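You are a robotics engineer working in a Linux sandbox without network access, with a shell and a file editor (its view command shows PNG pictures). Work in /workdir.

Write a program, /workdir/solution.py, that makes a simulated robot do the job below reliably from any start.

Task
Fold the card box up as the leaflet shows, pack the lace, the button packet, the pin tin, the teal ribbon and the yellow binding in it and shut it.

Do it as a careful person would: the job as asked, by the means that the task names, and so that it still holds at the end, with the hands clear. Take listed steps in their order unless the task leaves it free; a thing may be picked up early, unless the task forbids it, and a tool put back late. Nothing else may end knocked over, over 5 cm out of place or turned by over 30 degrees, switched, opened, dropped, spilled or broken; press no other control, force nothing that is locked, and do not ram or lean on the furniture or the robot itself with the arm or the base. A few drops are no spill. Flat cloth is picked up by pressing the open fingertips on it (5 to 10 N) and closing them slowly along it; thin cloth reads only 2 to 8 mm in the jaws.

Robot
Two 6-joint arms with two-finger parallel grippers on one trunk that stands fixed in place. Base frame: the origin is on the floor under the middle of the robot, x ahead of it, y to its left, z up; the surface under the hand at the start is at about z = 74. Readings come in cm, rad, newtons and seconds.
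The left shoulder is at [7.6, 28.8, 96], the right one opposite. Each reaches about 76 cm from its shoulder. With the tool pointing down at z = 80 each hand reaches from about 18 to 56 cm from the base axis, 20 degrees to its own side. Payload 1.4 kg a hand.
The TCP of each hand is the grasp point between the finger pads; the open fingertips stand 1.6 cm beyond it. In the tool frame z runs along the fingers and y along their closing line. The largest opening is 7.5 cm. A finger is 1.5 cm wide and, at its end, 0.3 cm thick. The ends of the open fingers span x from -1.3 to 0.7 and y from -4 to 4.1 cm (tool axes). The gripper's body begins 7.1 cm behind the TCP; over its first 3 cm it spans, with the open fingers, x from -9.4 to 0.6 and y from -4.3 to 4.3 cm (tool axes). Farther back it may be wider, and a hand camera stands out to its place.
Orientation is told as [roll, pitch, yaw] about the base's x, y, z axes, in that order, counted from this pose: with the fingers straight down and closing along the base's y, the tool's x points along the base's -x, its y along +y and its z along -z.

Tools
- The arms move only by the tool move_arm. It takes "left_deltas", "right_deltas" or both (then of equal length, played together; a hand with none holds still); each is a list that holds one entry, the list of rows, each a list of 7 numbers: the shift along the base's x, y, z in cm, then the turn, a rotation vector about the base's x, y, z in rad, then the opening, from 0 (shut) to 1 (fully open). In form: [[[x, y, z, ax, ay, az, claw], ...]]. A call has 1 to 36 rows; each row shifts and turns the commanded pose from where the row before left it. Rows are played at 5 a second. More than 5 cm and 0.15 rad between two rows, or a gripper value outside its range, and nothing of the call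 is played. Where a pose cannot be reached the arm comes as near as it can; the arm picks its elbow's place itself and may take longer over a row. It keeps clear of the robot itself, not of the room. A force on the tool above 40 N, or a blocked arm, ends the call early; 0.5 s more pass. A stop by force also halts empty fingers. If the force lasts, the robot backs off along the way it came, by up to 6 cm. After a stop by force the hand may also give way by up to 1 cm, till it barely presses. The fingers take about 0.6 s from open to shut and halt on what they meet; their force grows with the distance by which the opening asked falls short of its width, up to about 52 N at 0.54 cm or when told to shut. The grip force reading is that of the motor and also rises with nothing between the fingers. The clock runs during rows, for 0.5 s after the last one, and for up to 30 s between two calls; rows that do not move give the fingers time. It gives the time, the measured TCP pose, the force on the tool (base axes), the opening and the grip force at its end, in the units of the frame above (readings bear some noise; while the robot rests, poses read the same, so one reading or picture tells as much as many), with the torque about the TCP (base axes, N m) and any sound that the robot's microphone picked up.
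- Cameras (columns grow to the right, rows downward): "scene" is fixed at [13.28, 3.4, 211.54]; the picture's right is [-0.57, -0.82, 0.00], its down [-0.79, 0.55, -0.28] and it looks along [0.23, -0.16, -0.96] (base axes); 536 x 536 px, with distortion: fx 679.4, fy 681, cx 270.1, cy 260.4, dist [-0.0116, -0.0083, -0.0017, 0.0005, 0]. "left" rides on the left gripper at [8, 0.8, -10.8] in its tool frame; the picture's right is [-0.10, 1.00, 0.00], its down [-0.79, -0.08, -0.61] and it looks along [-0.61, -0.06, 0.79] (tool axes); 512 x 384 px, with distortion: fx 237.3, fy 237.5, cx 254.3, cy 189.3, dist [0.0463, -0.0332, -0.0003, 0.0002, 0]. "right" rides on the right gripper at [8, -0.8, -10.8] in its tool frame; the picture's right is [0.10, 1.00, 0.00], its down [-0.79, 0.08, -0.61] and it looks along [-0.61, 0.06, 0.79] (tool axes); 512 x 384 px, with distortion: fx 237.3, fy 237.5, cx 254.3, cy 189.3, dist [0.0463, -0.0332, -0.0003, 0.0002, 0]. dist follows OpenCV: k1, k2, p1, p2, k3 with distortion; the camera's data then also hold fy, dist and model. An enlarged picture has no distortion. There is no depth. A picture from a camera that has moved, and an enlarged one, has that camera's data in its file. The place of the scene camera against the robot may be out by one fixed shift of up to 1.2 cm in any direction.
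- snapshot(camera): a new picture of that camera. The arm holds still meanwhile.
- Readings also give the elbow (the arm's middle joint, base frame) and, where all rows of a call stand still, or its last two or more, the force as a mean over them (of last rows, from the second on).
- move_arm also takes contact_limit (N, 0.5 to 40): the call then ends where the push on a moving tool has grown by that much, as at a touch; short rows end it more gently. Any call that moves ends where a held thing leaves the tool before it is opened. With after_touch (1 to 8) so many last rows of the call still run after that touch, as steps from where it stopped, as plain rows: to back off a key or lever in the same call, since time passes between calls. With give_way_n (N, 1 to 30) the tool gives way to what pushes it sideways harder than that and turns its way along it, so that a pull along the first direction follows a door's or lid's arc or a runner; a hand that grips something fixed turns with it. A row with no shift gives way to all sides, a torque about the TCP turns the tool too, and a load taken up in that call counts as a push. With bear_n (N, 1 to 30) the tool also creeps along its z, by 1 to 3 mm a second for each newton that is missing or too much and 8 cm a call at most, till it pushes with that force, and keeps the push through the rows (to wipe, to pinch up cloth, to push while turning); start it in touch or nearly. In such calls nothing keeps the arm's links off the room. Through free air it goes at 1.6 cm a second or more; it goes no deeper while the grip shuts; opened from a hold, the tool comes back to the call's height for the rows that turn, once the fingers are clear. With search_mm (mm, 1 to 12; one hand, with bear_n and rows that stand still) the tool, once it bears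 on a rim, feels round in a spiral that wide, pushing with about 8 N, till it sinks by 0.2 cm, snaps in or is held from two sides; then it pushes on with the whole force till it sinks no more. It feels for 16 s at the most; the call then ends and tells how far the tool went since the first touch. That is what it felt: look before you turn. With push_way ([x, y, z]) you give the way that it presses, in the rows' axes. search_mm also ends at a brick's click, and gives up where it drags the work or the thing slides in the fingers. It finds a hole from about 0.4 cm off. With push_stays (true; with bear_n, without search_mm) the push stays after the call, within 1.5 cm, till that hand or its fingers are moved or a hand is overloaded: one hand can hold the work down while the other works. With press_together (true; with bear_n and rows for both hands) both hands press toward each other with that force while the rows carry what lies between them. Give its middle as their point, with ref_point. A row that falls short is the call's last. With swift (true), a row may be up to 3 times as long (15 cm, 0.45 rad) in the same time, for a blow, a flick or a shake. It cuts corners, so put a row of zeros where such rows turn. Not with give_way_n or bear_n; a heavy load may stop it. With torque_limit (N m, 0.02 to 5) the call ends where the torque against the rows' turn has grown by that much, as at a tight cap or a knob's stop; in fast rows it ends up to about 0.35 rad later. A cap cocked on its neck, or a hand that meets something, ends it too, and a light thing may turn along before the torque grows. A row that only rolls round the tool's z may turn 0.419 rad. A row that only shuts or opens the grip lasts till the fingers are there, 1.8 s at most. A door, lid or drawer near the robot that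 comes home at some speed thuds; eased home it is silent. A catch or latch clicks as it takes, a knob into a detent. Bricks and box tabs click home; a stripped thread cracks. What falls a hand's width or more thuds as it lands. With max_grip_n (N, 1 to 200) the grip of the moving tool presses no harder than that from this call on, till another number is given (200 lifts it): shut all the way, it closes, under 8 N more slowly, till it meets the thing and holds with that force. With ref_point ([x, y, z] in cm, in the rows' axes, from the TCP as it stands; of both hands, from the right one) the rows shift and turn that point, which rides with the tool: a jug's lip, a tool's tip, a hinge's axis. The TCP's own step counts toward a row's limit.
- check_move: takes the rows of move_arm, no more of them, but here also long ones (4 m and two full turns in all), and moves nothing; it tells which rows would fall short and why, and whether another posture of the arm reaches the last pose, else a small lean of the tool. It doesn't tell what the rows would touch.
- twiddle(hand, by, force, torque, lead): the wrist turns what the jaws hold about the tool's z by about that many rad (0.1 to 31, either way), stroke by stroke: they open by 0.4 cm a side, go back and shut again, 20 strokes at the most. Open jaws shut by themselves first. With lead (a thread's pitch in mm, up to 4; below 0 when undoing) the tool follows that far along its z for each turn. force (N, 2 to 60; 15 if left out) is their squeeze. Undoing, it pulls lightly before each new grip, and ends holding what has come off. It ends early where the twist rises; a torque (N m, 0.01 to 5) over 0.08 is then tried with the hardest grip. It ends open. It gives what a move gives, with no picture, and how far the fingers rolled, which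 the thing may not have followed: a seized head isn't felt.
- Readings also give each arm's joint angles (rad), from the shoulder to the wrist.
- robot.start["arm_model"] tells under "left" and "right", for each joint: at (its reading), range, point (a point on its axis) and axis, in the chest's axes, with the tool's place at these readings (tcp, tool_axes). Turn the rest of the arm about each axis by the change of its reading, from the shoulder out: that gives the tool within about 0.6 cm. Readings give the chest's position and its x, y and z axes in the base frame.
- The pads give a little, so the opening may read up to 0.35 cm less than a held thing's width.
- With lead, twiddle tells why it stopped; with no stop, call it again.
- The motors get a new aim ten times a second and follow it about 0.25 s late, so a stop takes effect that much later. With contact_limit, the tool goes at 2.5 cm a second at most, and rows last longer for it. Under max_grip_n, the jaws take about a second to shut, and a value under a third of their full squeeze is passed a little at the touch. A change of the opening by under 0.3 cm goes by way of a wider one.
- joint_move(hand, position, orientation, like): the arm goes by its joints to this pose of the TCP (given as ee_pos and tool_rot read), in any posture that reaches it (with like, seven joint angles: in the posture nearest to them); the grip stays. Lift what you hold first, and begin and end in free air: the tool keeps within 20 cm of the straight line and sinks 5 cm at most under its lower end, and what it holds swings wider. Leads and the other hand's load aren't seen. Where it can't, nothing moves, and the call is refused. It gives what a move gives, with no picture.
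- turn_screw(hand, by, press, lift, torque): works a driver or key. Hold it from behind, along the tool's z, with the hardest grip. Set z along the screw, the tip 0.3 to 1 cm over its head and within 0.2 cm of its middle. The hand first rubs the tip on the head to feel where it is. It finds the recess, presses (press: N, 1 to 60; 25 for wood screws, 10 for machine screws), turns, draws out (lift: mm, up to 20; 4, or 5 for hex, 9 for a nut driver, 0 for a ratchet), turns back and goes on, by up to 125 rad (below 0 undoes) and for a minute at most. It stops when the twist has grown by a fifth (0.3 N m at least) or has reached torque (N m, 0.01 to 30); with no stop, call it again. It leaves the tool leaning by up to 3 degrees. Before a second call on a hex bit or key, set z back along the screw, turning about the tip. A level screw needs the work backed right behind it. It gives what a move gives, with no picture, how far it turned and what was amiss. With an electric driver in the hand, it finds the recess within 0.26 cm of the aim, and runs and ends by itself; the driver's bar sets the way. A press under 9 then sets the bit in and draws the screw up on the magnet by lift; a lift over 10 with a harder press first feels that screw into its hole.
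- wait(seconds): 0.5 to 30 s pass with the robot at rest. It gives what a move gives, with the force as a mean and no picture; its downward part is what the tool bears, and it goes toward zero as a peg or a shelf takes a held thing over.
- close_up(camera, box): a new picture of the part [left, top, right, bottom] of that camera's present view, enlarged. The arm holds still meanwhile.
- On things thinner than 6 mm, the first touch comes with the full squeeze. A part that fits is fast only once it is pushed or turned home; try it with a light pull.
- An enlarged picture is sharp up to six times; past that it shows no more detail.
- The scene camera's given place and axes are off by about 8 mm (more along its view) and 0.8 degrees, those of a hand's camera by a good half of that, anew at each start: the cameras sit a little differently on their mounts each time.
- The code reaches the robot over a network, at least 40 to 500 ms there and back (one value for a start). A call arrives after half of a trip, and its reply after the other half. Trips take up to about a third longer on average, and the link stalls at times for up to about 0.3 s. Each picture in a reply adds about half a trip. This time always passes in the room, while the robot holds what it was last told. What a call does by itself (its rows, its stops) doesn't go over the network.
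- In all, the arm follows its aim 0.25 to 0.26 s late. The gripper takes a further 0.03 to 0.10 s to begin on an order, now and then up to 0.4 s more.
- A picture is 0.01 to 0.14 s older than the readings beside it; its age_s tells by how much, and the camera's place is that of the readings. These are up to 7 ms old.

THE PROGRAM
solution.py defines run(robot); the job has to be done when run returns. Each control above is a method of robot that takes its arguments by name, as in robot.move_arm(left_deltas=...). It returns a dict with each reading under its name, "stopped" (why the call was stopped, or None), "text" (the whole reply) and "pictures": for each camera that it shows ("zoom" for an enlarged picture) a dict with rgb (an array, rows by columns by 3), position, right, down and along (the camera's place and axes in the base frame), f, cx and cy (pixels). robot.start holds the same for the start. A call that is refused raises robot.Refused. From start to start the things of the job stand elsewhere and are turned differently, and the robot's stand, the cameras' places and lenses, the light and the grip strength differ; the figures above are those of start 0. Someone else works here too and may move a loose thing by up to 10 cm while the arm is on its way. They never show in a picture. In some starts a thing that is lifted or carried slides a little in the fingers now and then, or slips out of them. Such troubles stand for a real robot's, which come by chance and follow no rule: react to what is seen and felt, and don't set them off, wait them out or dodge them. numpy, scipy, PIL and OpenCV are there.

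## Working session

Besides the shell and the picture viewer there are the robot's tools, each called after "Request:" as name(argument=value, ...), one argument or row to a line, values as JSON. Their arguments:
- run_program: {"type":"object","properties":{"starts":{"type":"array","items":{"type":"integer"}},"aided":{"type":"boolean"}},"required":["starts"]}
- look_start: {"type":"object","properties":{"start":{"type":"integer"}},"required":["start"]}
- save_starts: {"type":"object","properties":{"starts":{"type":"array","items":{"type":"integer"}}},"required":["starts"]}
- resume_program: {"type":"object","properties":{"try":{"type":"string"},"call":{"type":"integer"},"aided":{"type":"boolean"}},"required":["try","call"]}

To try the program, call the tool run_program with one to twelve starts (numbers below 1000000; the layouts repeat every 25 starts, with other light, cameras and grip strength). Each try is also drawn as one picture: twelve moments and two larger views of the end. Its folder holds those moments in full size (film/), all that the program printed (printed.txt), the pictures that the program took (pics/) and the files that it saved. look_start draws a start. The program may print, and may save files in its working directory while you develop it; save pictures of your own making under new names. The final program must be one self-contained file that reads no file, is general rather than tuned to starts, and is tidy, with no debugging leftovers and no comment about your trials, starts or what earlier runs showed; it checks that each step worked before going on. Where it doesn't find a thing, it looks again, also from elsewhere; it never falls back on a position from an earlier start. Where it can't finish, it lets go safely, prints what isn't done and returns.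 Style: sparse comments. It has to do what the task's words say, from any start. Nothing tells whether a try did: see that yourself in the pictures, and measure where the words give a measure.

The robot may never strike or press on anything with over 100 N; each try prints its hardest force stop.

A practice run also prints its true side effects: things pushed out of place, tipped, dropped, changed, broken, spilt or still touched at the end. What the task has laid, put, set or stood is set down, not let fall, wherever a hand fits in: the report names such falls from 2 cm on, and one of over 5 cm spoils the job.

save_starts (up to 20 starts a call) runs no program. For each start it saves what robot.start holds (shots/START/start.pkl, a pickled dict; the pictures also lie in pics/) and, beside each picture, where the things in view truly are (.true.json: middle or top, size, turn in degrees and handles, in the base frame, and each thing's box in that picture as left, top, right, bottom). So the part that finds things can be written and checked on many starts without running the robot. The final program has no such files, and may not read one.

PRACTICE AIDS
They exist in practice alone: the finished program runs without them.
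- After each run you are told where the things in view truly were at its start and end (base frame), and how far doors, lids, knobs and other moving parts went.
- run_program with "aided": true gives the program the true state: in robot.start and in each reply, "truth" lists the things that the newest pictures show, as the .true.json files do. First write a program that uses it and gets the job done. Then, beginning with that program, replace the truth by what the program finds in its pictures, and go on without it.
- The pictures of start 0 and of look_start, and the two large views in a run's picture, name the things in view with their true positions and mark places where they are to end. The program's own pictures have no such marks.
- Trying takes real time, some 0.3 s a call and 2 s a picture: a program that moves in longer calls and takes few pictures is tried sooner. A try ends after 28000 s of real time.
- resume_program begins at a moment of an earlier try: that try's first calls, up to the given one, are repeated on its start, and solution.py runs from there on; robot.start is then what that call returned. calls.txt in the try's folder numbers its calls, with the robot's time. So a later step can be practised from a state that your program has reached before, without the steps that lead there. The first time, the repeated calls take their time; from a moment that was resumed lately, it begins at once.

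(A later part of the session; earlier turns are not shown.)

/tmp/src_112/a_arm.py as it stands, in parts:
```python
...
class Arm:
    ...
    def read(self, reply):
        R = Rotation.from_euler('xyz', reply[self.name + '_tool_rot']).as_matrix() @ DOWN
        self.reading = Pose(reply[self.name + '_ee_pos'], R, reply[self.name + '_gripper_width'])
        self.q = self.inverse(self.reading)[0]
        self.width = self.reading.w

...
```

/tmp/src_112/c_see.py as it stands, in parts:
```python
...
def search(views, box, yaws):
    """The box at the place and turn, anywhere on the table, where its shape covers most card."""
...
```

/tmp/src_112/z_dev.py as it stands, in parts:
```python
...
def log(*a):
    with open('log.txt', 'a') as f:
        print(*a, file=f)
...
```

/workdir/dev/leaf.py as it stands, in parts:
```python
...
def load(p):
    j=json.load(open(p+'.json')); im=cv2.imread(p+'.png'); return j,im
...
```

```bash
cd /workdir; cat src/d_fold.py
```

```text
SIDES = ('near wall', 'far wall')
HOLD_FORCE = 24.0
LIFT_GAP, LIFT_ROLL = 3.5, -12.0


class Crease:
    """A crease that lies on the table, seen along it: x runs inward from it, z up. The edge to be lifted lies
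    `reach` outside it, or, where that is negative, on the other side."""

    def __init__(self, box, name, along, camera, lean, reach, lead=15):
        point, out, _ = box.crease(name)
        self.out, self.reach = out * np.sign(reach), abs(reach)
        self.axis = np.cross(self.out, Z)
        self.point, self.camera, self.lean, self.lead = point + along * self.axis, camera, lean, lead

    def at(self, x, z):
        return self.point - x * self.out + z * Z

    def axes(self, roll):
        """Fingers closing across the crease; a positive roll lifts the outer one."""
        side = bearing(self.camera * self.axis) - self.camera * np.clip(self.lean / 2, -6, 6)
        return turn(self.axis, roll) @ attitude(side, side, self.lean)

    def tip(self, outer, w):
        R = self.axes(0)
        return lowest(R, outer * np.sign(R[:, 1] @ self.out) * w / 2)

    def pose(self, outer, x, z, roll, w):
        return Pose.placing(self.tip(outer, w), self.at(x, z), self.axes(roll), w)

    def force(self, a, push, moment):
        """A push along the panel at the angle a, and what it takes to give this moment."""
        return (moment / self.reach * (Z * cos(a) - self.out * sin(a))) - push * (self.out * cos(a) + Z * sin(a))

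    def on_edge(self, a, push=0.0, moment=0.0, under=0.0):
        """The outer pad pressed on the edge of the panel at the angle a: pose, fingertip and force."""
        pose = self.pose(1, -self.reach * cos(a), self.reach * sin(a) - 0.15 - under, LIFT_ROLL + 0.7 * max(0, a - 8), OPEN)
        return pose, self.tip(1, OPEN), self.force(a, push, moment)

    def arc(self, a, under=0.0):
        """The outer finger behind the panel at the angle a."""
        r = self.reach - np.interp(a, [25, 45, 75, 110, 140], [0, 0.4, 1.3, 1.4, 0.9])
        r -= max(0, self.reach - 5) * np.interp(a, [0, 60], [0, 0.22])
        x, z = -r * cos(a) - 0.15 * sin(a), max(-0.15 - under, r * sin(a) - np.interp(a, [25, 45, 75], [0.7 + under, 0.7, 0]))
        drop = np.interp(a, [22, 45, 62, 90], [0, 0.7, 0.6, 0]) * (self.reach < 5)
        w = np.interp(a, [20, 60], [OPEN, LIFT_GAP])
        moment = np.interp(a, [0, 12, 30, 60, 135], [0, 19, 18, 19, 22]) * self.reach / (self.reach - 0.5)
        push = np.interp(a, [25, 35, 45, 60, 80], [38, 32, 24, 13, 0] if self.reach < 5 else [38, 27, 16, 0, 0]) / self.reach
        return (self.pose(1, x + 0.25 * drop, z - drop, np.interp(a, [50, 110, 140, 170], [-self.lead, 0, 0, -10]), w), self.tip(1, w),
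                self.force(a, push, moment))

    def pressed(self, a, force):
        pose, tip, _ = self.arc(a)
        return pose, tip, force * (Z * cos(a + 10) - self.out * sin(a + 10))


class Hands:
    """Ways of holding and moving the box, as it was last seen."""

    def __init__(self, place):
        self.place, self.rig, self.box = place, place.rig, place.box

    def pins(self, spots, force=HOLD_FORCE, worth=lambda spot: 0, states=()):
        """Ways for an arm to pin the card down with its shut fingers, clear of the box in these states too: merit and step."""
        def ways(arm):
            for spot in [p for p in spots if p[0] > self.place.edge + 2]:
                home = bearing(arm.foot - spot)
                for camera, (toward, lean) in itertools.product((-70, -35, 0, 35, 70), [(0, 0), *itertools.product((-90, -45, 0, 45), (14, 28))]):
                    R = attitude(home + arm.sign * camera, home - arm.sign * toward, lean)
                    step = Pose.placing(lowest(R), spot, R), lowest(R), -force * Z
                    if arm.ease(step) > 1 and (room := min(box.clearance(hand_points(step[0])) for box in (self.box, *states))) > 1.3:
                        centres, radii = (a[12:] for a in arm.bulk(step[0]))
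                        room = min(room, *(box.clearance(centres, radii=radii) for box in (self.box, *states[-1:])))
                        if room > 0.3:
                            yield worth(spot) + min(room, 3) - lean / 15 - abs(camera) / 100, step
        return ways

    def grips(self, wall, places):
        """Ways for an arm to take a standing wall between its fingers: merit and step."""
        def ways(arm):
            for v, camera, lean in itertools.product(places, (-1, 1), (-24, -12, 0, 12, 24)):
                c = Crease(self.box, wall, 0, camera, lean, 4.8)
                c.point = c.point + self.box.R @ (0, v, 0)
                pose = c.pose(0, 0, 2.4, 0, max(3.5, 1.4 + 9.6 * cos(self.box.angle[wall])))
                if arm.slack(pose) > 1 and self.box.clearance(hand_points(pose), [wall]) > 0.7:
                    yield -abs(lean) / 25, (pose, 0 * Z, 0 * Z)
        return ways

    def pair(self, works, helps, line=None):
        """The best of the works (merit, arm, key steps, plan), with one of the ways for the other hand to help."""
        best, holds, rated, retries = None, {}, [], self.place.retries
        random = np.random.default_rng(retries)
        for merit, arm, steps, plan in works:
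            slack = min(map(arm.ease, steps))
            if slack > 0.2:
                rated.append((merit + min(4, slack) / 2 - 4 * max(0, 1 - slack) + 0.4 * retries * random.normal(), arm, steps, plan))
        for merit, arm, steps, plan in sorted(rated, key=lambda w: -w[0])[:30]:
            holder = self.rig.other(arm)
            if holder not in holds:
                holds[holder] = [(m + min(holder.slack(step[0]), 4) / 2 + 0.2 * retries * random.normal(), step[0], holder.sweep([step])) for m, step in helps(holder)]
            swept = arm.sweep(steps)
            for m, pose, bulk in holds[holder]:
                total = merit + m - (0 if line is None else ((pose.p - steps[0][0].p) @ line) ** 2 / 6)
                if (best is None or total > best[0]) and (room := gap(swept, bulk)) > 0.5:
                    total -= max(0, 4 + retries - room) + 2 * max(0, 3 + retries / 2 - room)
                    if best is None or total > best[0]:
                        best = total, arm, plan, pose, room
        if best is None:
            raise Trouble('the hands cannot both reach the box')
        log('pair', best[1].name, [x for x in best[2] if not isinstance(x, Arm)] if isinstance(best[2], tuple) and len(best[2]) > 2 else '', 'hold', self.box.local(best[3].p), best[3].R[:, 2], 'room %.1f merit %.1f' % (best[4], best[0]))
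        return best[1:4]

    def take(self, arm, grip):
        self.rig.travel(arm, grip.shifted(4 * Z), TABLE + 7)
        self.rig.go(arm, grip, step=2)
        self.rig.settle(arm, grip, 1)
        self.rig.squeeze(arm, 15)
        trace(arm, 0 * Z, 'took')
        arm.holding = True

    def release(self, arm):
        self.rig.send(arm, [arm.order(arm.pose.opened(4))], snap=True, hold=1)
        self.rig.let_up(arm, 5)

    def pin(self, arm, pose, force=HOLD_FORCE, brace=0.0):
        point = lowest(pose.R)
        self.rig.travel(arm, pose.shifted(2 * Z), max(TABLE + 8, self.rig.safe * (arm is self.rig.left)), 0)
        pose = self.rig.touch(arm, pose, point)
        self.rig.send(arm, [arm.pushing(pose, point, -force * Z + k * brace) for k in (0, 1)], step=0.8, swing=0.05)
        trace(arm, point, 'pin')
        arm.holding = True

    def plan_fold(self, name, reach, lead, places, pins, keys):
        works = []
        for arm, along, camera, lean in itertools.product(self.rig.arms, places, (-1, 1), (-20, -10, 10, 20, 30)):
            c = Crease(self.box, name, along, camera, lean, reach, lead)
            works.append((-abs(lean - 8) / 12, arm, keys(c), (along, camera, lean, reach, lead)))
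        return self.pair(works, pins, c.axis)

    def slide(self, goal):
        """Presses a fingertip of each hand on the flat blank and slides it to where the goal lies."""
        rig, box = self.rig, self.box
        shift, swing = goal.origin - box.origin, goal.yaw - box.yaw
        shift, swing = shift * min(1.3, 1 + 2.5 / norm(shift)), swing + np.clip(0.6 * swing, -7, 7)  # the fingers slip a little
        way = [Box(box.origin + t * shift, box.yaw + t * swing) for t in np.linspace(0, 1, int(max(norm(shift) / 2, abs(swing) / 5)) + 2)]
        paths = {}
        for arm, v in ((rig.left, 21), (rig.right, -6)):
            ways = []
            for u, lean in itertools.product((-6, -3, 0, 3, 6), (0, 12, 24)):
                home = bearing(arm.foot - box.at(u, v))
                R = attitude(home, home, lean)
                poses = [Pose.placing(lowest(R), b.at(u, v, THICK), turn(Z, b.yaw - box.yaw) @ R) for b in way]
                inside = min(poses[0].p[0], poses[-1].p[0]) - self.place.edge
                ease = min(arm.ease((pose, lowest(R), 4 * unit(shift) - 6 * Z)) for pose in (poses[0], poses[-1]))
                ways.append((min(4, inside - 2, ease, 4 * box.clearance(hand_points(poses[0])) - 2) - lean / 20 - abs(u) / 10, poses))
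            paths[arm] = max(ways, key=lambda w: w[0])[1]
        for arm, poses in paths.items():
            rig.travel(arm, poses[0].shifted(2 * Z), rig.safe)
            arm.holding = True
            level = rig.touch(arm, poses[0], lowest(poses[0].R)).p - poses[0].p
            paths[arm] = [pose.shifted(level) for pose in poses]
        pull = {arm: 3.5 * (poses[-1].p - poses[0].p) / max(2, norm(poses[-1].p - poses[0].p)) for arm, poses in paths.items()}
        rig.play({arm: [arm.pushing(poses[0], lowest(poses[0].R), -6 * Z)] +
                  [arm.pushing(pose, lowest(pose.R), pull[arm] - 6 * Z) for pose in poses] for arm, poses in paths.items()}, step=1.0, swing=0.06)
        for arm, poses in paths.items():
            log('slid', arm.pose.p - poses[-1].p)
        rig.play({arm: [arm.pushing(arm.pose, lowest(arm.pose.R), -4 * Z), arm.order(arm.pose.shifted(0.5 * Z)), arm.order(arm.pose.shifted(4 * Z))]
                  for arm in paths}, step=1.0, swing=0.06)
        rig.left.holding = rig.right.holding = False

    def drag(self, goal):
        """Takes the box by a side wall and draws it to where the goal lies; False if no wall can be taken."""
        box, options = self.box, []
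        way = [Box(box.origin + t * (goal.origin - box.origin), box.yaw + t * (goal.yaw - box.yaw)) for t in np.linspace(0, 1, 6)]
        for arm, wall in itertools.product(self.rig.arms, [wall for wall in SIDES if box.angle[wall] > 55]):
            for merit, (grip, _, _) in self.grips(wall, (-2, 0, 2))(arm):
                poses = [Pose(b.at(*box.local(grip.p)), b.R @ box.R.T @ grip.R) for b in way]
                room = min([1.0] + [item.distance(hand_points(grip)) for item in self.place.items.values()])
                options.append((merit + min(3, *map(arm.slack, poses)) + 3 * room + arm.sign, arm, grip, poses))
        if options:
            _, arm, grip, poses = max(options, key=lambda o: o[0])
            self.take(arm, grip)
            self.rig.go(arm, *poses, step=1.5, swing=0.08)
            self.rig.settle(arm, poses[-1], 1)
            self.release(arm)
        return bool(options)

    def set_up(self, arm, pose, hold, force=HOLD_FORCE, brace=0.0):
        """Brings the working hand over its place and pins the card with the other."""
        self.rig.travel(arm, pose.shifted(6 * Z), self.rig.safe)
        self.pin(self.rig.other(arm), hold, force, brace)

    def loosen(self, name, spots, walls, to=32, places=(-5, 0, 5)):
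        """Pins a flat panel and tips the rest up by a standing wall, so that the panel's edge stays off the table."""
        rig, box = self.rig, self.box
        hinge, out, _ = box.crease(name)
        hinge, out = vec(*hinge[:2], TABLE), heading(bearing(out))

        def tipped(pose, a):
            S = turn(np.cross(Z, out), a)
            return Pose.placing(Z, hinge + S @ (pose.at(Z) - hinge), pose.R), Z, S @ Z * 2.5 * (a > 0)
        works = [(merit, arm, [tipped(grip, a) for a in (0, to / 2, to)], grip) for arm, wall in itertools.product(rig.arms, walls)
                 for merit, (grip, _, _) in self.grips(wall, places)(arm) if (hinge - grip.p) @ out > 11]
        arm, grip, hold = self.pair(works, self.pins([box.at(u, v, THICK) for u, v in spots], 20))
        self.set_up(arm, grip, hold, 20)
        self.take(arm, grip)
        grip = arm.pose
        rig.send(arm, [arm.pushing(*tipped(grip, a)) for a in np.linspace(0, to, 6)], step=2, swing=0.08)
        trace(arm, 0 * Z, 'tipped')
        rig.go(arm, *[tipped(grip, a)[0] for a in np.linspace(to, 1, 5)], step=2, swing=0.08)
        self.release(arm)
        rig.let_up(rig.other(arm), 7)


class Tray(Hands):
    """Folds up the side walls, their ears and the double front wall."""

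    def find_level(self, arm, c, pose, tip, height):
        """Brings the finger down on the table beside the panel, and sets the crease's height by it."""
        start = pose.shifted(1.3 * c.out)
        self.rig.travel(arm, start.shifted(2 * Z), TABLE + height)
        c.point = c.point + Z * (self.rig.touch(arm, start, tip).at(tip)[2] - start.at(tip)[2] + 0.08)
        trace(arm, tip, 'touch')

    def lever(self, arm, c, moment, to, under=0.0, push=8.0):
        """Presses the outer pad on the edge and takes it up till the crease gives; False if the edge slips off."""
        rig, (edge, tip, _) = self.rig, c.on_edge(0, under=under)
        if under:
            rig.travel(arm, edge.shifted(1.3 * c.out + 3 * Z), TABLE + 3)
            rig.go(arm, edge.shifted(1.3 * c.out), step=1.0)
        else:
            self.find_level(arm, c, edge, tip, 3)
            edge = c.on_edge(0)[0]
        forces = ((0, 0), (push, 0)) if under else ((0, 4), (push, 4), (push + 1, 3), (push + 1, 2), (push, 1.2))
        rig.send(arm, [arm.pushing(edge, tip, -f * c.out - down * Z) for f, down in forces], step=0.8, swing=0.05, hold=1)
        trace(arm, tip, 'slide')
        found = (arm.pose.at(tip) - edge.at(tip)) @ c.out
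        held = abs(found) < 2.2
        if held:
            c.point = c.point + found * c.out
        for angles in np.linspace(0, to, 12).reshape(4, 3):
            if held:
                rig.send(arm, [arm.pushing(*c.on_edge(a, push, moment * min(1, a / 15), under)) for a in angles], step=1.0, swing=0.06)
                trace(arm, tip, 'up')
                held = norm(arm.pose.at(tip) - c.on_edge(angles[-1], under=under)[0].at(tip)) < 2.5
        return held

    def bend(self, arm, c, start, to, under=0.0, press=0.0):
        """Gets the outer pad under the panel's edge, pushes it over to the angle, and lets it back gently."""
        rig, (first, tip, _) = self.rig, c.arc(0, under)
        if under:
            rig.travel(arm, first.shifted(1.3 * c.out + 3 * Z), TABLE + 3)
            rig.go(arm, first.shifted(1.3 * c.out), step=1.0)
        else:
            self.find_level(arm, c, first, tip, 3)
        first = c.arc(0, under)[0]
        if start < 18:
            rig.send(arm, [arm.pushing(first, tip, -f * c.out - (0 if under else 2) * Z) for f in (1, 34 / c.reach)], step=0.8, swing=0.05, hold=1)
            trace(arm, tip, 'slide')
            found = (arm.pose.at(tip) - first.at(tip)) @ c.out + 0.25
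            if c.reach < 5 and abs(found) < 1.5:
                c.point = c.point + (max(found, -0.3) if start > 11 else found) * c.out
            rig.send(arm, [arm.pushing(*c.arc(a, under)) for a in (10, 14, 18, 22, 26, 30, 35)], step=1.0, swing=0.06)
        else:
            rig.send(arm, [arm.order(first), arm.order(c.arc(25, under)[0]), arm.pushing(*c.arc(42, under))], step=1.0, swing=0.06)
        trace(arm, tip, 'lifted')
        if not rig.follow(arm, [c.arc(a, under) for a in (42, 50, 60, 72, 87, 103, 120) if a < to - 3] + [c.arc(to)] * 2):
            return rig.let_up(arm, 2)
        if press:
            off = arm.pose.p - c.arc(to)[0].p
            for f in np.linspace(8, press, 4):
                pose, tip, force = c.pressed(135 + 1.3 * (f - 6), f)
                rig.bear(arm, pose.shifted(off), tip, force)
                trace(arm, tip, 'press')
        rig.go(arm, *[c.arc(a)[0] for a in np.linspace(to - 5, 0.7 * to - 30, 5)], step=1.2)
        rig.let_up(arm, 4)

    def loosen_far_wall(self, under):
        box = self.box
        arm, plan, hold = self.plan_fold('far wall', -23.1, 0, (-4, 0, 4), self.pins([box.at(10.8, v, THICK) for v in (-4, 0, 4)]),
                                         lambda c: [c.on_edge(0, -2), c.on_edge(0, 8), c.on_edge(16, 8, 40), c.on_edge(32, 8, 40)])
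        c = Crease(box, 'far wall', *plan)
        self.set_up(arm, c.on_edge(0)[0], hold, brace=4 * c.out)
        held = self.lever(arm, c, 40, 32, under)
        if held:
            self.rig.send(arm, [arm.pushing(*c.on_edge(*step, under)) for step in ((19, 8, 20), (5, 5, 0), (4, -2, 0))], step=1.5, swing=0.08)
        self.rig.let_up(arm, 2)
        self.rig.let_up(self.rig.other(arm), 7)
        return held

    def fold_side(self, name, under=0.0, to=135, press=20):
        box, s = self.box, -1 if name.startswith('near') else 1
        pivot = max(self.place.edge, box.at(-12, 0)[0]) if s > 0 else box.at(9.15, 0)[0]
        pins = self.pins([box.at(s * u, v, THICK) for u in (-6, -4, -2, 0) for v in (-5, 0, 5)], HOLD_FORCE,
                         lambda spot: min(4.5, abs(spot[0] - pivot)), [box.changed({name: a - box.angle[name]}) for a in (60, 90, 120, 155)])
        arm, plan, hold = self.plan_fold(name, 4.8, 14, (-5, 0, 5), pins, lambda c: [
            (c.arc(0)[0].shifted(1.3 * c.out), Z, 0 * Z), *(c.arc(a) for a in (10, 50, 90, to)), c.pressed(155, press)])
        c = Crease(box, name, *plan)
        self.set_up(arm, c.arc(0)[0], hold, brace=3 * c.out)
        self.bend(arm, c, box.angle[name], to, under, press)

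    def ear_pose(self, name, a, arm, skew, lean, stretch, turning):
        """A finger's straight edge, low behind the ear at the angle a, and how far its upper part stands before its end.
        Pushed high up, the ear would lean the wall in and dig into the card below."""
        hinge, out, normal = self.box.crease(name)
        leaning, normal = max(0, normal[2]) * max(0, 13 - a) / 13, heading(bearing(normal))
        if a < 13 and not turning:
            pose, overhang = self.ear_pose(name, 13, arm, skew, lean, stretch, turning)
            wider = np.interp(a, [-10, 13], [OPEN - pose.w, 0]) * (skew != 0)
            shift = np.sign(skew) * wider / 2 * pose.R[:, 1] - normal * (leaning + 5 * (sin(13) - sin(a)))
            return pose.shifted(shift).opened(pose.w + wider), overhang
        n, home, w = normal * cos(a) - out * sin(a), bearing(arm.foot - hinge), 5.0 * (skew != 0)
        middle = wrap(bearing(normal - out) + skew - home)
        R = attitude(home + np.clip(middle + wrap(bearing(n) - bearing(normal - out)), -108, 108), bearing(-n), lean)
        R = turn(np.cross(Z, heading(home)), stretch * np.interp(abs(a - 25), [12, 45], [0, 1])) @ R
        side = -np.sign(skew)
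        pusher = finger_points(1, [0])[:, 1] * side >= 0
        end, rise = R @ (0, side * w / 2, 1.6), np.interp(a, [45, 80], [0, 1.4])
        low, high = (finger_points(w, [0]) @ R.T)[pusher] - end, finger_section(R, 3.4 - rise, w)[pusher] - end
        touching = np.vstack([low, high])
        weights = np.exp(touching @ n / 0.15)
        at = hinge - normal * (leaning + np.interp(a, [60, 135], [0, 1.2])) + 3.8 * (out * cos(a) + normal * sin(a)) - n * THICK / 2
        at -= weights @ touching / weights.sum()
        rise = max(rise, -0.3 - (finger_points(w, [0]) @ R.T - end)[:, 2].min())
        return Pose(vec(*at[:2], TABLE + 1.2 + rise) - end, R, w), (high @ n).max() - (low @ n).max()

    def ear_works(self, name, arms, angles):
        works, starting = [], angles[0] < 20
        for plan in itertools.product(arms, (0, -75, 75) if starting else (0,), (0, 5, 12), (0, 15), (False, True)[:1 + starting]):
            poses, overhangs = zip(*[self.ear_pose(name, a, *plan) for a in angles])
            merit = -plan[2] / 20 - max(overhangs[1:])
            if starting:
                if max(overhangs[:3]) > 0.1 or min(self.box.clearance(hand_points(pose), [name]) for pose in poses) < 0.35:
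                    continue
                merit += 2 * min(1.5, self.box.clearance(hand_points(poses[0]))) - 5 * max(-0.2, *overhangs[1:3])
            works.append((merit, plan[0], [(pose, Z, 0 * Z) for pose in poses], plan))
        return works

    def push_ear(self, name, arm, plan, start, to):
        poses = [self.ear_pose(name, a, *plan)[0] for a in np.linspace(start, to, 10)]
        self.rig.travel(arm, poses[0].shifted(4.5 * Z), TABLE + 6.5)
        if not self.rig.go(arm, *poses, step=1.8):
            return self.rig.let_up(arm, 5)
        self.rig.settle(arm, poses[-1], 1)
        trace(arm, vec(0, 0, 1.6), 'ear')
        back = [self.ear_pose(name, a, *plan)[0] for a in np.linspace(to, 0.5 * to, 4)]
        self.rig.go(arm, *back, back[-1].shifted(4 * Z), step=2.0)

    def fold_ear(self, name):
        """A back ear is folded further, since the back wall would jam under one that points outward."""
        rig, box = self.rig, self.box
        behind, to = (1, 158) if 'front' in name else (-1, 170)
        start = box.angle[name] - np.interp(box.angle[name], [-20, 0, 20], [17, 24, 20])
        pins = self.pins([box.at(u, behind * v, THICK) for u in (-4, 0, 4) for v in (4, 6)], 15)
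        if start < 20:
            arm, plan, hold = self.pair(self.ear_works(name, rig.arms, (start, 13, 35, 70, 100)), pins)
            self.set_up(arm, self.ear_pose(name, start, *plan)[0], hold, 15)
            self.push_ear(name, arm, plan, start, 100)
            rig.let_up(rig.other(arm), 7)
            start = 25
        arm, plan, hold = self.pair(self.ear_works(name, rig.arms, (start, 70, 110, to)), pins)
        self.set_up(arm, self.ear_pose(name, start, *plan)[0], hold, 15)
        self.push_ear(name, arm, plan, start, to)
        rig.let_up(rig.other(arm), 7)

    def back_pins(self, force=HOLD_FORCE):
        return self.pins([self.box.at(u, v, THICK) for u in (-4, -2, 0, 2, 4) for v in (3, 5, 7)], force)

    def stand_wall(self, name):
        """Pushes a side wall upright from outside; the friction in its crease keeps it there."""
        works = []
        for arm, v, camera, lean in itertools.product(self.rig.arms, (-4.5, -2), (-1, 1), (-24, -12, 0, 12, 24)):
            c = Crease(self.box, name, 0, camera, lean, 4.8)
            c.point = c.point + self.box.R @ (0, v, 0)
            poses = [c.pose(1, x, z, -5, 3.5) for x, z in ((-1.6 - 4.8 * max(0.25, cos(self.box.angle[name])), 3.4), (0.1, 3.4), (-0.9, 3.4), (-1.3, 7))]
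            if self.box.clearance(hand_points(poses[0]), [name]) > 0.5:
                works.append((-abs(lean) / 30 - v / 5, arm, [(pose, Z, 0 * Z) for pose in poses], (c, poses)))
        arm, (c, poses), hold = self.pair(works, self.back_pins(15))
        self.set_up(arm, poses[0], hold, 15)
        self.rig.travel(arm, poses[0], TABLE + 6.5)
        self.rig.send(arm, [arm.pushing(poses[1], c.tip(1, 3.5), -3 * c.out)], step=1.0)
        trace(arm, c.tip(1, 3.5), 'stand')
        self.rig.go(arm, *poses[2:], step=2.0)

    def wall(self, name):
        box = self.box
        under = 1.0 * (min(box.at(-13.95, v)[0] for v in (-5, 5)) < self.place.edge - 0.5)
        s, opposite = (-1, 'far wall') if name == 'near wall' else (1, 'near wall')
        if box.angle[name] < 15 and not (under and s < 0):
            if box.angle[opposite] > 55:
                self.loosen(name, [(10.7 * s, v) for v in (-4, 0, 4)], [opposite])
            elif not self.loosen_far_wall(under):
                return
        self.fold_side(name, under * (s < 0))

    def raise_front(self, name):
        box = self.box
        if box.angle[name] < 15:
            self.loosen(name, [(u, -10) for u in (-2, 0, 2)], SIDES, 36)
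        arm, plan, hold = self.plan_fold(name, 10, 38, (-1.5, 1.5), self.back_pins(), lambda c: [c.arc(a) for a in (0, 30, 60, 95)])
        c = Crease(box, name, *plan)
        self.set_up(arm, c.arc(0)[0], hold, brace=2 * c.out)
        self.bend(arm, c, box.angle[name], 95)

    def roll_front(self, name):
        """Rolls the inner wall over the ears, squeezes both walls together, and presses them home."""
        rig, box, arm = self.rig, self.box, self.rig.right
        c, front = Crease(box, name, 5.0, 1, 0, 10), box.angle[name]

        def inner(x, z, w, roll, inward=0, down=0):
            return c.pose(-1, x, z, roll, w), c.tip(-1, w), -inward * c.out - down * Z

        def outer(a, w, roll, r=3.9, off=0.15, push=5):
            return c.pose(1, -r * cos(a) - off * sin(a), r * sin(a) - off * cos(a), roll, w), c.tip(1, w), push * (Z * cos(a) - c.out * sin(a))
        if box.angle['inner'] < 60:
            top = 4.8 + 4.3 * cos(max(0, box.angle['inner'] - 5))
            way = [inner(x, min(z, top), w, a)[0] for x, z, w, a in ((-8.6, 5.2, 4, -25), (-5.5, 6.6, 4, -25), (-2.5, 8.4, 4, -18), (-0.4, 9.1, 5, -10))]
            roll = [inner(x, min(z, top), *rest) for x, z, *rest in (
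                (1.3, 9.0, 6, -8, 3.8, 2.2), (2.7, 8.0, 6, -8, 2.6, 3.6), (3.3, 7.3, 6, -8, 1.8, 4), (3.5, 6.2, 6, -8, 0.3, 5),
                (3.5, 4.8, 6, -8, -0.5, 6), (3.4, 3.3, 6, -4, -1, 7), (3.2, 2.4, 4.8, -2, -1, 5))]
        else:
            way = [outer(front, OPEN, -35, r, 1.1)[0] for r in (7.5, 3.9)]
            roll = [outer(*step) for step in ((front + 8, OPEN, -35), (front / 2 + 48, 6, -38), (90, 4.8, -40), (92, 4.2, -40), (92, 3.8, -22), (92, 3.5, 0))]
            roll += [inner(3.2, 3.0, 3.5, 10, 3, 3), inner(2.9, 2.3, 3.2, 8, 1, 3)]
        roll += [inner(2.6, 1.9, 3.2, 0, -1, 3), inner(1.8, 1.5, 2.2, 0, 0, 1)]
        _, _, hold = self.pair([(0, arm, [(way[0], Z, 0 * Z), *roll[::2]], None)], self.back_pins())
        self.set_up(arm, way[0].shifted(3 * Z), hold)
        rig.travel(arm, way[0], TABLE + 9)
        rig.go(arm, *way)
        if rig.follow(arm, roll, limit=18) and arm.width < 3.8:
            rig.go(arm, c.pose(0, 0.35, 1.6, 0, 0), hold=4, max_grip_n=200)
            trace(arm, 1.6 * Z, 'squeeze')
            if 0.66 < arm.width < 2.2:
                self.press_tabs(arm)
        rig.send(arm, [arm.sent.opened(min(OPEN, arm.width + 1.7))], hold=2, snap=True)
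        rig.let_up(arm, 7)

    def free_tabs(self, arm, width):
        """Lifts a little in a hard grip, where the double wall's width shows that the tabs have caught on the floor."""
        for force in (3, 7):
            if arm.width > width:
                self.rig.bear(arm, arm.pose.opened(0), 1.6 * Z, force * Z, hold=2)
                trace(arm, 1.6 * Z, 'eased')
        self.rig.send(arm, [arm.sent], hold=3, max_grip_n=9)

    def press_tabs(self, arm):
        """With the double wall in its fingers, the hand leans its body on the wall's top till the tabs click."""
        rig, tip, body = self.rig, 1.6 * Z, vec(-9.4, 0, -6.9)
        wanted = rig.clicks + 2 - self.place.tabs
        self.free_tabs(arm, 1.0)
        held = arm.pose
        leaned = [Pose.placing(tip, vec(*held.at(tip)[:2], TABLE + z), turn(self.box.R @ Y, lean) @ held.R) for z, lean in ((0.7, 0), (1.2, 12), (1.2, 20), (1.2, 24))]
        for _ in range(3):
            if rig.clicks < wanted:
                rig.bear(arm, leaned[0], tip, -8 * Z, hold=1)
                trace(arm, tip, 'low')
                rig.go(arm, arm.pose.opened(0), hold=4, max_grip_n=200)
                trace(arm, tip, 'again')
                self.free_tabs(arm, 0.9)
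                rig.go(arm, *leaned[1:], step=1, swing=0.06)
                for force in (6, 12, 18, 24, 30, 34):
                    if rig.clicks >= wanted or not rig.bear(arm, leaned[-1], body, -force * Z):
                        break
                    trace(arm, body, 'push %d' % force)
                rig.go(arm, leaned[-1], step=1.5)
        self.place.tabs = 2 + rig.clicks - wanted
```

```bash
cd /workdir; python3 - <<'E'
import glob,re,pickle
for d in sorted(glob.glob('runs/10[89]_start*')+glob.glob('runs/112_start*')):
    L=open(d+'/log.txt').read().split('\n'); out=[]; prev=None; buf=[]
    S=pickle.load(open(sorted(glob.glob(d+'/state*.pkl'),key=lambda f:int(re.findall(r'\d+',f)[-1]))[-1],'rb'))
    g=lambda l,k:(re.search(r' %s(-?\d+)'%k,l) or [0,'0'])[1]
    for l in L:
        if l.startswith('=='):
            yaw=re.search(r'\((\S+) (\S+) (\S+?)[ )]',l)
            if 'wall near wall' in l and 'stand' not in l: out.append('W[%s]%s'%(' '.join(re.sub(r' hold.*','',b)[5:].replace(', 4.8, 14','').replace(' ','') for b in buf if b.startswith('pair') and '14]' in b),g(l,'nW')))
            if 'raise_front' in l:
                took=[re.search(r'\[\s*(\S+)\s+(\S+)',b).groups() for b in buf if b.startswith('took')]
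                out.append('RF %s%s n%s>%s f%s>%s yaw%s>%s F%s'%(buf[0][5] if buf else '',took,g(prev,'nW'),g(l,'nW'),g(prev,'fW'),g(l,'fW'),pyaw,yaw[3],g(l,'F')))
            prev=l; pyaw=yaw and yaw[3]; buf=[]
        else: buf.append(l)
    print(d[5:].replace('_start',':'),'e%.0f'%S['edge'],' | '.join(out))
E
```

```text
108:26 e27 W[right[-5,1,-20]]80
108:28 e23 W[right[-5,1,-20]]85 | RF l[('-9.05', '5.37')] n76>84 f71>71 yaw3>3 F45
108:29 e28 W[right[-5,1,-20]]78 | RF l[('-8.69', '5.01')] n70>78 f72>72 yaw-1>-2 F45
108:30 e23 W[right[-5,1,-20]]84 | RF l[('-9.09', '5.82')] n74>83 f74>75 yaw2>2 F45
108:32 e24 W[right[-5,1,-20]]85 | RF l[('-8.5', '5.58')] n76>85 f73>73 yaw1>1 F44
108:33 e32 W[left[0,1,30]]88 | RF l[('-10.55', '5.59')] n76>89 f74>74 yaw-1>-1 F47
108:34 e28 W[left[0,1,30]]24 | W[left[0,1,30]]82 | RF l[('-9.82', '6.05')] n73>82 f72>73 yaw-3>-4 F44
108:35 e31 W[left[5,1,30]]86 | RF l[('-10.56', '4.21')] n77>87 f73>73 yaw1>1 F46
108:36 e22 W[right[-5,1,-20]]86 | RF l[('-9.65', '5.42')] n77>87 f75>75 yaw1>0 F47
108:39 e23 W[left[0,1,30]]88 | RF l[('-9.22', '4.16')] n76>86 f74>74 yaw1>1 F45
108:41 e21 
108:42 e18 W[left[0,1,30]]87 | RF l[('-10.09', '5.12')] n77>87 f72>72 yaw0>0 F45
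109:25 e28 W[right[-5,1,-20]]84 | RF l[('-8.76', '5.25')] n75>84 f74>74 yaw0>0 F46
109:26 e27 W[right[-5,1,-20]]79 | RF l[('-10.', '5.32')] n70>79 f74>74 yaw4>3 F46
109:27 e28 W[right[-5,1,-20]]71 | RF l[('-9.35', '5.44')] n72>71 f73>74 yaw2>2 F45
109:31 e33 W[right[-5,1,-20]]79 | RF l[('-9.4', '5.14')] n79>78 f72>72 yaw4>3 F46
109:37 e28 W[left[0,1,30]]87 | RF l[('-9.15', '4.65')] n77>87 f74>74 yaw1>1 F46
109:38 e27 W[right[-5,1,-20]]82 | RF l[('-10.16', '5.3')] n74>82 f74>74 yaw3>3 F45
109:40 e26 W[left[0,1,30]]87 | RF l[('-10.43', '4.32')] n77>86 f73>73 yaw2>1 F44
109:41 e21 W[left[0,1,30]]88 | RF l[('-11.14', '4.11')] n78>86 f71>71 yaw1>0 F46
109:43 e23 W[right[-5,1,-20]]87 | RF l[('-8.93', '5.95')] n74>87 f75>76 yaw2>2 F46
109:44 e32 W[left[0,1,30]]86 | RF l[('-10.61', '4.7')] n75>87 f71>71 yaw2>0 F46
109:58 e32 W[right[-5,1,-20]]79 | RF l[('-10.7', '5.58')] n69>79 f74>74 yaw4>3 F46
109:64 e23 W[left[0,1,30]]89 | RF l[('-9.24', '4.2')] n78>88 f73>73 yaw-2>-2 F46
112:20 e22 W[right[-5,1,-20]]88 | RF l[] n80>88 f75>75 yaw2>2 F45
112:21 e28 W[left[5,1,30]]89 | RF l[] n80>44 f75>75 yaw1>-3 F0 | RF l[] n43>61 f75>75 yaw-3>-5 F48
112:22 e22 W[left[5,1,30]]91 | RF l[] n81>90 f75>75 yaw1>1 F46
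112:23 e22 W[right[-5,1,-20]]50 | W[right[-5,1,-20]]70 | RF l[] n72>70 f73>74 yaw1>1 F45
112:24 e22 W[left[0,1,30]]88 | RF l[] n80>89 f78>77 yaw-2>-2 F46
112:45 e22 W[right[-5,1,-20]]88 | RF l[] n78>87 f76>76 yaw1>1 F40
112:46 e28 W[left[5,1,30]]86 | RF l[] n80>90 f74>76 yaw-0>-1 F48
112:47 e22 W[right[-5,1,-20]]85 | RF l[] n78>89 f75>75 yaw5>5 F46
112:48 e22 W[right[-5,1,-20]]85 | RF l[] n79>88 f75>76 yaw-0>-0 F47
112:49 e22 W[left[0,1,30]]54 | W[left[0,1,30]]82 | RF l[] n75>46 f75>74 yaw-2>-6 F0 | RF l[] n45>45 f88>88 yaw0>0 F0 | RF l[] n45>44 f88>87 yaw0>0 F0 | RF l[] n44>44 f87>88 yaw0>0 F0
112:55 e23 W[right[-5,1,-20]]89 | RF l[] n77>88 f74>73 yaw2>2 F46
112:68 e23 W[right[-5,1,-20]]86 | RF l[] n78>86 f73>73 yaw3>3 F46
```

```bash
cd /workdir; grep -v "^  cal\|touch\|sighted\|stirred\|picked\|over slot" runs/112_start47/log.txt | cut -c1-150 | awk '/== pack yellow/{f=1} f' | head -40; echo; grep -v "^  cal\|touch\|sighted\|stirred\|picked\|over slot" runs/112_start24/log.txt | cut -c1-150 | tail -12; awk '/    def spread_walls/,0' src/e_lid.py
```

```text
== pack yellow binding | call 698 t1266 cpu86 (38.9 -8.3 11) nW89 fW89 nF90 fF90 nB88 fB92 F90 I180 B33 nw89 fw85 fl55
pair left  hold [ 8.95 -1.5   4.85] [ 0.  0. -1.] room 4.4 merit 4.1
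   look22 mis 0.01 (38.6 -8.2 10) nW89 fW89 nF90 fF90 nB89 fB92 F90 I180 B33 nw89 fw85 fl55
== spread_walls walls | call 712 t1300 cpu88 (38.6 -8.2 10) nW89 fW89 nF90 fF90 nB89 fB92 F90 I180 B33 nw89 fw85 fl55
shut -1 -10 1 10
NOTE ['stopped in row 1 (right hand): the held thing left the tool; the commanded pose is now the measured one']
adrift right [ 0.05 -0.14  0.26] [-0.02 -0.36 -0.13  0.36  0.47 -0.05]
adrift left [-0.03  0.21  0.1 ] [-0.22 -0.18 -0.19  0.98 -0.   -0.55]
   look23 mis 0.02 (38.6 -8.0 10) nW89 fW89 nF90 fF90 nB90 fB93 F90 I180 B52 L50 nw85 fw84 fl46
== shut lid | call 744 t1355 cpu91 (38.6 -8.0 10) nW89 fW89 nF90 fF90 nB90 fB93 F90 I180 B52 L50 nw85 fw84 fl46
pair left  hold [ 9.2  -1.48  4.63] [-0.17  0.18 -0.97] room 4.8 merit 3.9
   look24 mis 0.01 (38.3 -7.6 9) nW89 fW89 nF90 fF90 nB96 fB95 F90 I180 B52 L50 nw85 fw84 fl46
== spread_walls walls | call 758 t1389 cpu92 (38.3 -7.6 9) nW89 fW89 nF90 fF90 nB96 fB95 F90 I180 B52 L50 nw85 fw84 fl46
shut -1 -10 1 10
the lid meets something
   look25 mis 0.06 (38.5 -8.7 8) nW89 fW89 nF90 fF90 nB88 fB78 F90 I180 B62 L24 nw85 fw84 fl46
== shut lid | call 771 t1419 cpu94 (38.5 -8.7 8) nW89 fW89 nF90 fF90 nB88 fB78 F90 I180 B62 L24 nw85 fw84 fl46
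pair left  hold [ 8.96 -1.48  4.93] [-0.01  0.21 -0.98] room 6.1 merit 4.1
   look26 mis 0.06 (38.2 -8.6 7) nW89 fW89 nF90 fF90 nB88 fB75 F90 I180 B62 L24 nw85 fw84 fl46
== spread_walls walls | call 785 t1454 cpu95 (38.2 -8.6 7) nW89 fW89 nF90 fF90 nB88 fB75 F90 I180 B62 L24 nw85 fw84 fl46
shut -1 -10 1 10
the lid meets something
   look27 mis 0.02 (38.6 -9.8 6) nW89 fW89 nF90 fF90 nB98 fB86 F90 I180 B47 L52 nw85 fw84 fl46
== shut lid | call 799 t1484 cpu97 (38.6 -9.8 6) nW89 fW89 nF90 fF90 nB98 fB86 F90 I180 B47 L52 nw85 fw84 fl46
pair left  hold [ 9.2  -1.48  4.63] [-0.15  0.19 -0.97] room 4.9 merit 4.3
   look28 mis 0.03 (38.3 -9.4 4) nW89 fW89 nF90 fF90 nB88 fB91 F90 I180 B48 L50 nw85 fw84 fl46
== spread_walls walls | call 813 t1518 cpu98 (38.3 -9.4 4) nW89 fW89 nF90 fF90 nB88 fB91 F90 I180 B48 L50 nw85 fw84 fl46
   look29 mis 0.03 (38.7 -9.0 10) nW89 fW89 nF90 fF90 nB87 fB93 F90 I180 B44 L54 nw85 fw84 fl46
== move box | call 829 t1548 cpu100 (38.7 -9.0 10) nW89 fW89 nF90 fF90 nB87 fB93 F90 I180 B44 L54 nw85 fw84 fl46
shut -1 -10 1 10
the lid meets something
   look30 mis 0.01 (39.0 -9.8 8) nW89 fW89 nF90 fF90 nB97 fB98 F90 I180 B55 L48 nw85 fw84 fl46
== shut lid | call 843 t1580 cpu101 (39.0 -9.8 8) nW89 fW89 nF90 fF90 nB97 fB98 F90 I180 B55 L48 nw85 fw84 fl46
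pair left  hold [ 9.17 -0.34  4.64] [-0.16  0.39 -0.91] room 5.8 merit 4.8
   look31 mis 0.01 (38.8 -9.7 7) nW89 fW89 nF90 fF90 nB92 fB98 F90 I180 B50 L51 nw85 fw84 fl46
== spread_walls walls | call 857 t1613 cpu103 (38.8 -9.7 7) nW89 fW89 nF90 fF90 nB92 fB98 F90 I180 B50 L51 nw85 fw84 fl46
shut -1 -10 1 10
the lid meets something
   look32 mis 0.00 (39.1 -10.8 6) nW89 fW89 nF90 fF90 nB84 fB92 F90 I180 B50 L51 nw85 fw84 fl46
== shut lid | call 871 t1644 cpu104 (39.1 -10.8 6) nW89 fW89 nF90 fF90 nB84 fB92 F90 I180 B50 L51 nw85 fw84 fl46

   look27 mis 0.01 (39.5 -8.7 12) nW89 fW89 nF90 fF90 nB89 fB93 F90 I180 B32 nw82 fw84 fl55
== pack teal ribbon | call 806 t1401 cpu94 (39.5 -8.7 12) nW89 fW89 nF90 fF90 nB89 fB93 F90 I180 B32 nw82 fw84 fl55
NOTE ["right hand out of reach, approached as far as the arm can: row 8 (row 8: the arm would meet the robot's body; short by 0.4 cm and 0.017 rad)"]
adrift right [-0.18 -0.05 -0.38] [-0.19 -0.99  1.19 -0.56  0.21  1.12]
NOTE ["right hand out of reach, approached as far as the arm can: row 2 (row 2: the arm would meet the robot's body; short by 1.6 cm and 0.087 rad)"]
adrift right [-0.64 -0.06 -1.28] [-0.21 -4.27  4.53 -2.29  0.73  3.96]
NOTE ["right hand out of reach, approached as far as the arm can: row 2 (row 2: the arm would meet the robot's body; short by 0.7 cm and 0.035 rad)"]
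TROUBLE the right hand cannot get where it is needed
adrift right [-0.27  0.04 -0.66] [ 0.26 -1.64  2.05 -1.03  0.44  1.76]
   look28 mis 0.01 (39.5 -8.7 12) nW89 fW89 nF90 fF90 nB89 fB92 F90 I180 B32 nw82 fw84 fl55
== pack teal ribbon | call 823 t1424 cpu95 (39.5 -8.7 12) nW89 fW89 nF90 fF90 nB89 fB92 F90 I180 B32 nw82 fw84 fl55
GIVEN UP pack teal ribbon does not succeed
    def spread_walls(self, _):
        """Leans both side walls out as far as their ears let them, so that the wings find room between them."""
        rig, box = self.rig, self.box

        def hooks(arm, wall):
            for v, camera, lean, roll in itertools.product((-1.5, 0), (-1, 1), (-24, -12, 0, 12, 24), (0, -9, -18)):
                c = Crease(box, wall, 0, camera, lean, 4.8)
                c.point = c.point + v * box.R @ Y
                pose = c.pose(-1, 2.0, 3.1, roll, 3.6)
                centres, radii = (a[12:] for a in arm.bulk(pose))
                if arm.slack(pose) > 1.5 and min(box.clearance(hand_points(pose), [wall]), box.clearance(centres, radii=radii)) > 0.7:
                    yield -abs(lean) / 25 - roll / 30, (pose, Z, 0 * Z)
        _, near, far = self.pair([(merit, rig.left, [step], step[0]) for merit, step in hooks(rig.left, 'near wall')], lambda arm: hooks(arm, 'far wall'))
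        hands = {rig.left: (near, -box.R @ X), rig.right: (far, box.R @ X)}
        for arm, (pose, _) in hands.items():
            rig.travel(arm, pose.shifted(-4 * pose.R[:, 2]), rig.safe if arm is rig.left else TABLE + 8, 8)
            rig.go(arm, pose)
            arm.holding = True
        rig.play({arm: [arm.pushing(pose.shifted(1.7 * out), 1.6 * Z, force * out) for force in (0, 3.5, 7)] for arm, (pose, out) in hands.items()}, step=0.8, hold=2)
        trace(rig.left, 1.6 * Z, 'spread')
        trace(rig.right, 1.6 * Z, 'spread')
        rig.play({arm: [arm.order(pose.shifted(by * out - up * pose.R[:, 2])) for by, up in ((1.7, 0), (0.4, 0), (0.4, 6))] for arm, (pose, out) in hands.items()}, step=1.2)
        rig.left.holding = rig.right.holding = False
        rig.park(rig.right)

    def shut(self, name):
        """The left hand pushes the lid over while the right one stops the box; then the right one tucks the flap in.
        If a wing catches on a wall, the lid is let back, and the angles that it keeps are given."""
        rig, box, left, right = self.rig, self.box, self.rig.left, self.rig.right
        wide, start = 7.2, box.angle['back'] + box.angle['lid']
        self.place.shuts += 1

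        def push(c, a, s=None, off=0.15):
            s, b = s or np.interp(a, [60, 75, 90, 110, 135], [13.5, 10, 7.5, 6.6, 6.2]), min(a, 90)
            pose = c.pose(-1, -4.8 * cos(b) - s * cos(a) - off * sin(a), 4.8 * sin(b) + s * sin(a) - off * cos(a),
                          np.interp(a, [90, 110, 135, 160], [-55, -50, -48, -38]), wide)
            return pose, c.tip(-1, wide), np.interp(a, [40, 90], [0, 24]) / s * (Z * cos(a) - c.out * sin(a))

        def corner(f, ajar, flap):
            """One fingertip on the lid, the other on the flap and above the front wall."""
            d, top, r = ajar - flap, vec(16.3 - 12.3 * cos(ajar), 4.95 + 12.3 * sin(ajar)), min(2.9, 15.29 * sin(ajar) - 0.55)
            across = top - (16.3 - 15.29 * cos(ajar) - r * cos(d) + 0.15 * sin(d), 4.8 + 15.29 * sin(ajar) + r * sin(d) + 0.15 * cos(d))
            force = np.interp(flap, [55, 110], [0, 13]) / 2.9 * (f.out * sin(d) - Z * cos(d)) * (ajar > 10) - (1.5 if ajar > 10 else 2.5) * Z
            return f.pose(-1, *top, -bearing(across), norm(across)), f.tip(1, norm(across)), force

        def easiest(arm, crease, poses):
            options = [Crease(box, crease, 0, camera, lean, 1) for camera in (-1, 1) for lean in (-20, -10, 0, 10, 20)]
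            return max(options, key=lambda c: min(map(arm.slack, poses(c))) - abs(c.lean) / 10)
        c = easiest(left, 'back', lambda c: [push(c, a)[0] for a in (35, 60, 90, 135, 160)])
        f = easiest(right, 'front', lambda f: [f.pose(0, -0.3, 3.3, -45, 0), corner(f, 30, 45)[0], corner(f, 10, 112)[0]])
        log('shut', c.camera, c.lean, f.camera, f.lean)
        backstop, ajar = c.pose(1, -0.2, 3.3, -50, wide), 31 if start < 140 else np.clip(181 - start, 12, 31)
        if start < 140:
            stop, start = f.pose(0, -0.5, 3.3, -45, 0), start - max(0, box.angle['lid']) / 4
            rig.travel(right, stop.shifted(f.out), TABLE + 8)
            rig.go(right, stop)
            rig.settle(right, stop, 1)
            right.holding = True
            first = push(c, start, 13.5, 2.5)[0]
            rig.travel(left, first.shifted(6 * c.out), rig.safe)
            rig.go(left, first)
            rig.send(left, [left.pushing(*push(c, a)) for a in (start + 5, 60, 75, 90, 105, 115, 125, 135, 145, 152) if a > start], step=1.5, swing=0.08)
            trace(left, c.tip(-1, wide), 'pushed')
            if norm(left.pose.p - push(c, 152)[0].p) > 1.8 or norm(left.felt(c.tip(-1, wide))) > 9.5:
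                rig.go(left, *[push(c, a)[0] for a in (125, 105, 90, 75)], push(c, 70, 12, 4)[0], step=2.0)
                log('the lid meets something')
                return {'back': 41, 'lid': 16}
            rig.go(right, f.pose(0, -4, 4, -45, 0), f.pose(0, -5, 14, -35, 0), corner(f, ajar, 48)[0].shifted(3 * Z), step=2.5)
        else:
            rig.travel(left, backstop.shifted(1.5 * c.out), rig.safe)
            left.holding = True
            rig.travel(right, corner(f, ajar, 48)[0].shifted(3 * Z), rig.safe, 0)
        rig.go(right, corner(f, ajar, 48)[0], step=2.5)
        rig.go(left, backstop)
        rig.follow(right, [corner(f, ajar, 60), corner(f, ajar, 85)])
        rig.bear(left, backstop, c.tip(1, wide), -2.5 * c.out)
        steps = [step for step in ((29, 118), (24, 118), (19, 116), (15, 114), (11, 110), (8.5, 98), (6.5, 85)) if step[0] < ajar]
        rig.follow(right, [corner(f, *step) for step in ((ajar, 105), *steps)], limit=14)
        here = right.pose.opened(right.sent.w)
        rig.play({left: [left.order(backstop.shifted(0.3 * c.out))] * 2, right: [right.order(here), right.order(here.shifted(-4 * here.R[:, 2]))]}, step=1.0)
        trace(right, 1.6 * Z, 'off')
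        self.press_lid(f)
        rig.go(left, left.pose.shifted(2 * c.out + 0.5 * Z).opened(wide))

    def press_lid(self, f):
        rig, arm = self.rig, self.rig.right
        flush = f.pose(0, 4.5, 4.95, -5, 0)
        rig.go(arm, arm.pose.opened(0).shifted(3 * Z), flush.shifted(6 * Z), snap=True)
        rig.go(arm, flush, step=0.8)
        for _ in range(3):
            above = (arm.pose.p - flush.p)[2]
            trace(arm, f.tip(0, 0), 'flush')
            if 0.12 < above < 2:
                rig.send(arm, [arm.sent.shifted(-min(above, 0.6) * Z)], step=0.5)
        rig.let_up(arm, 4)
```

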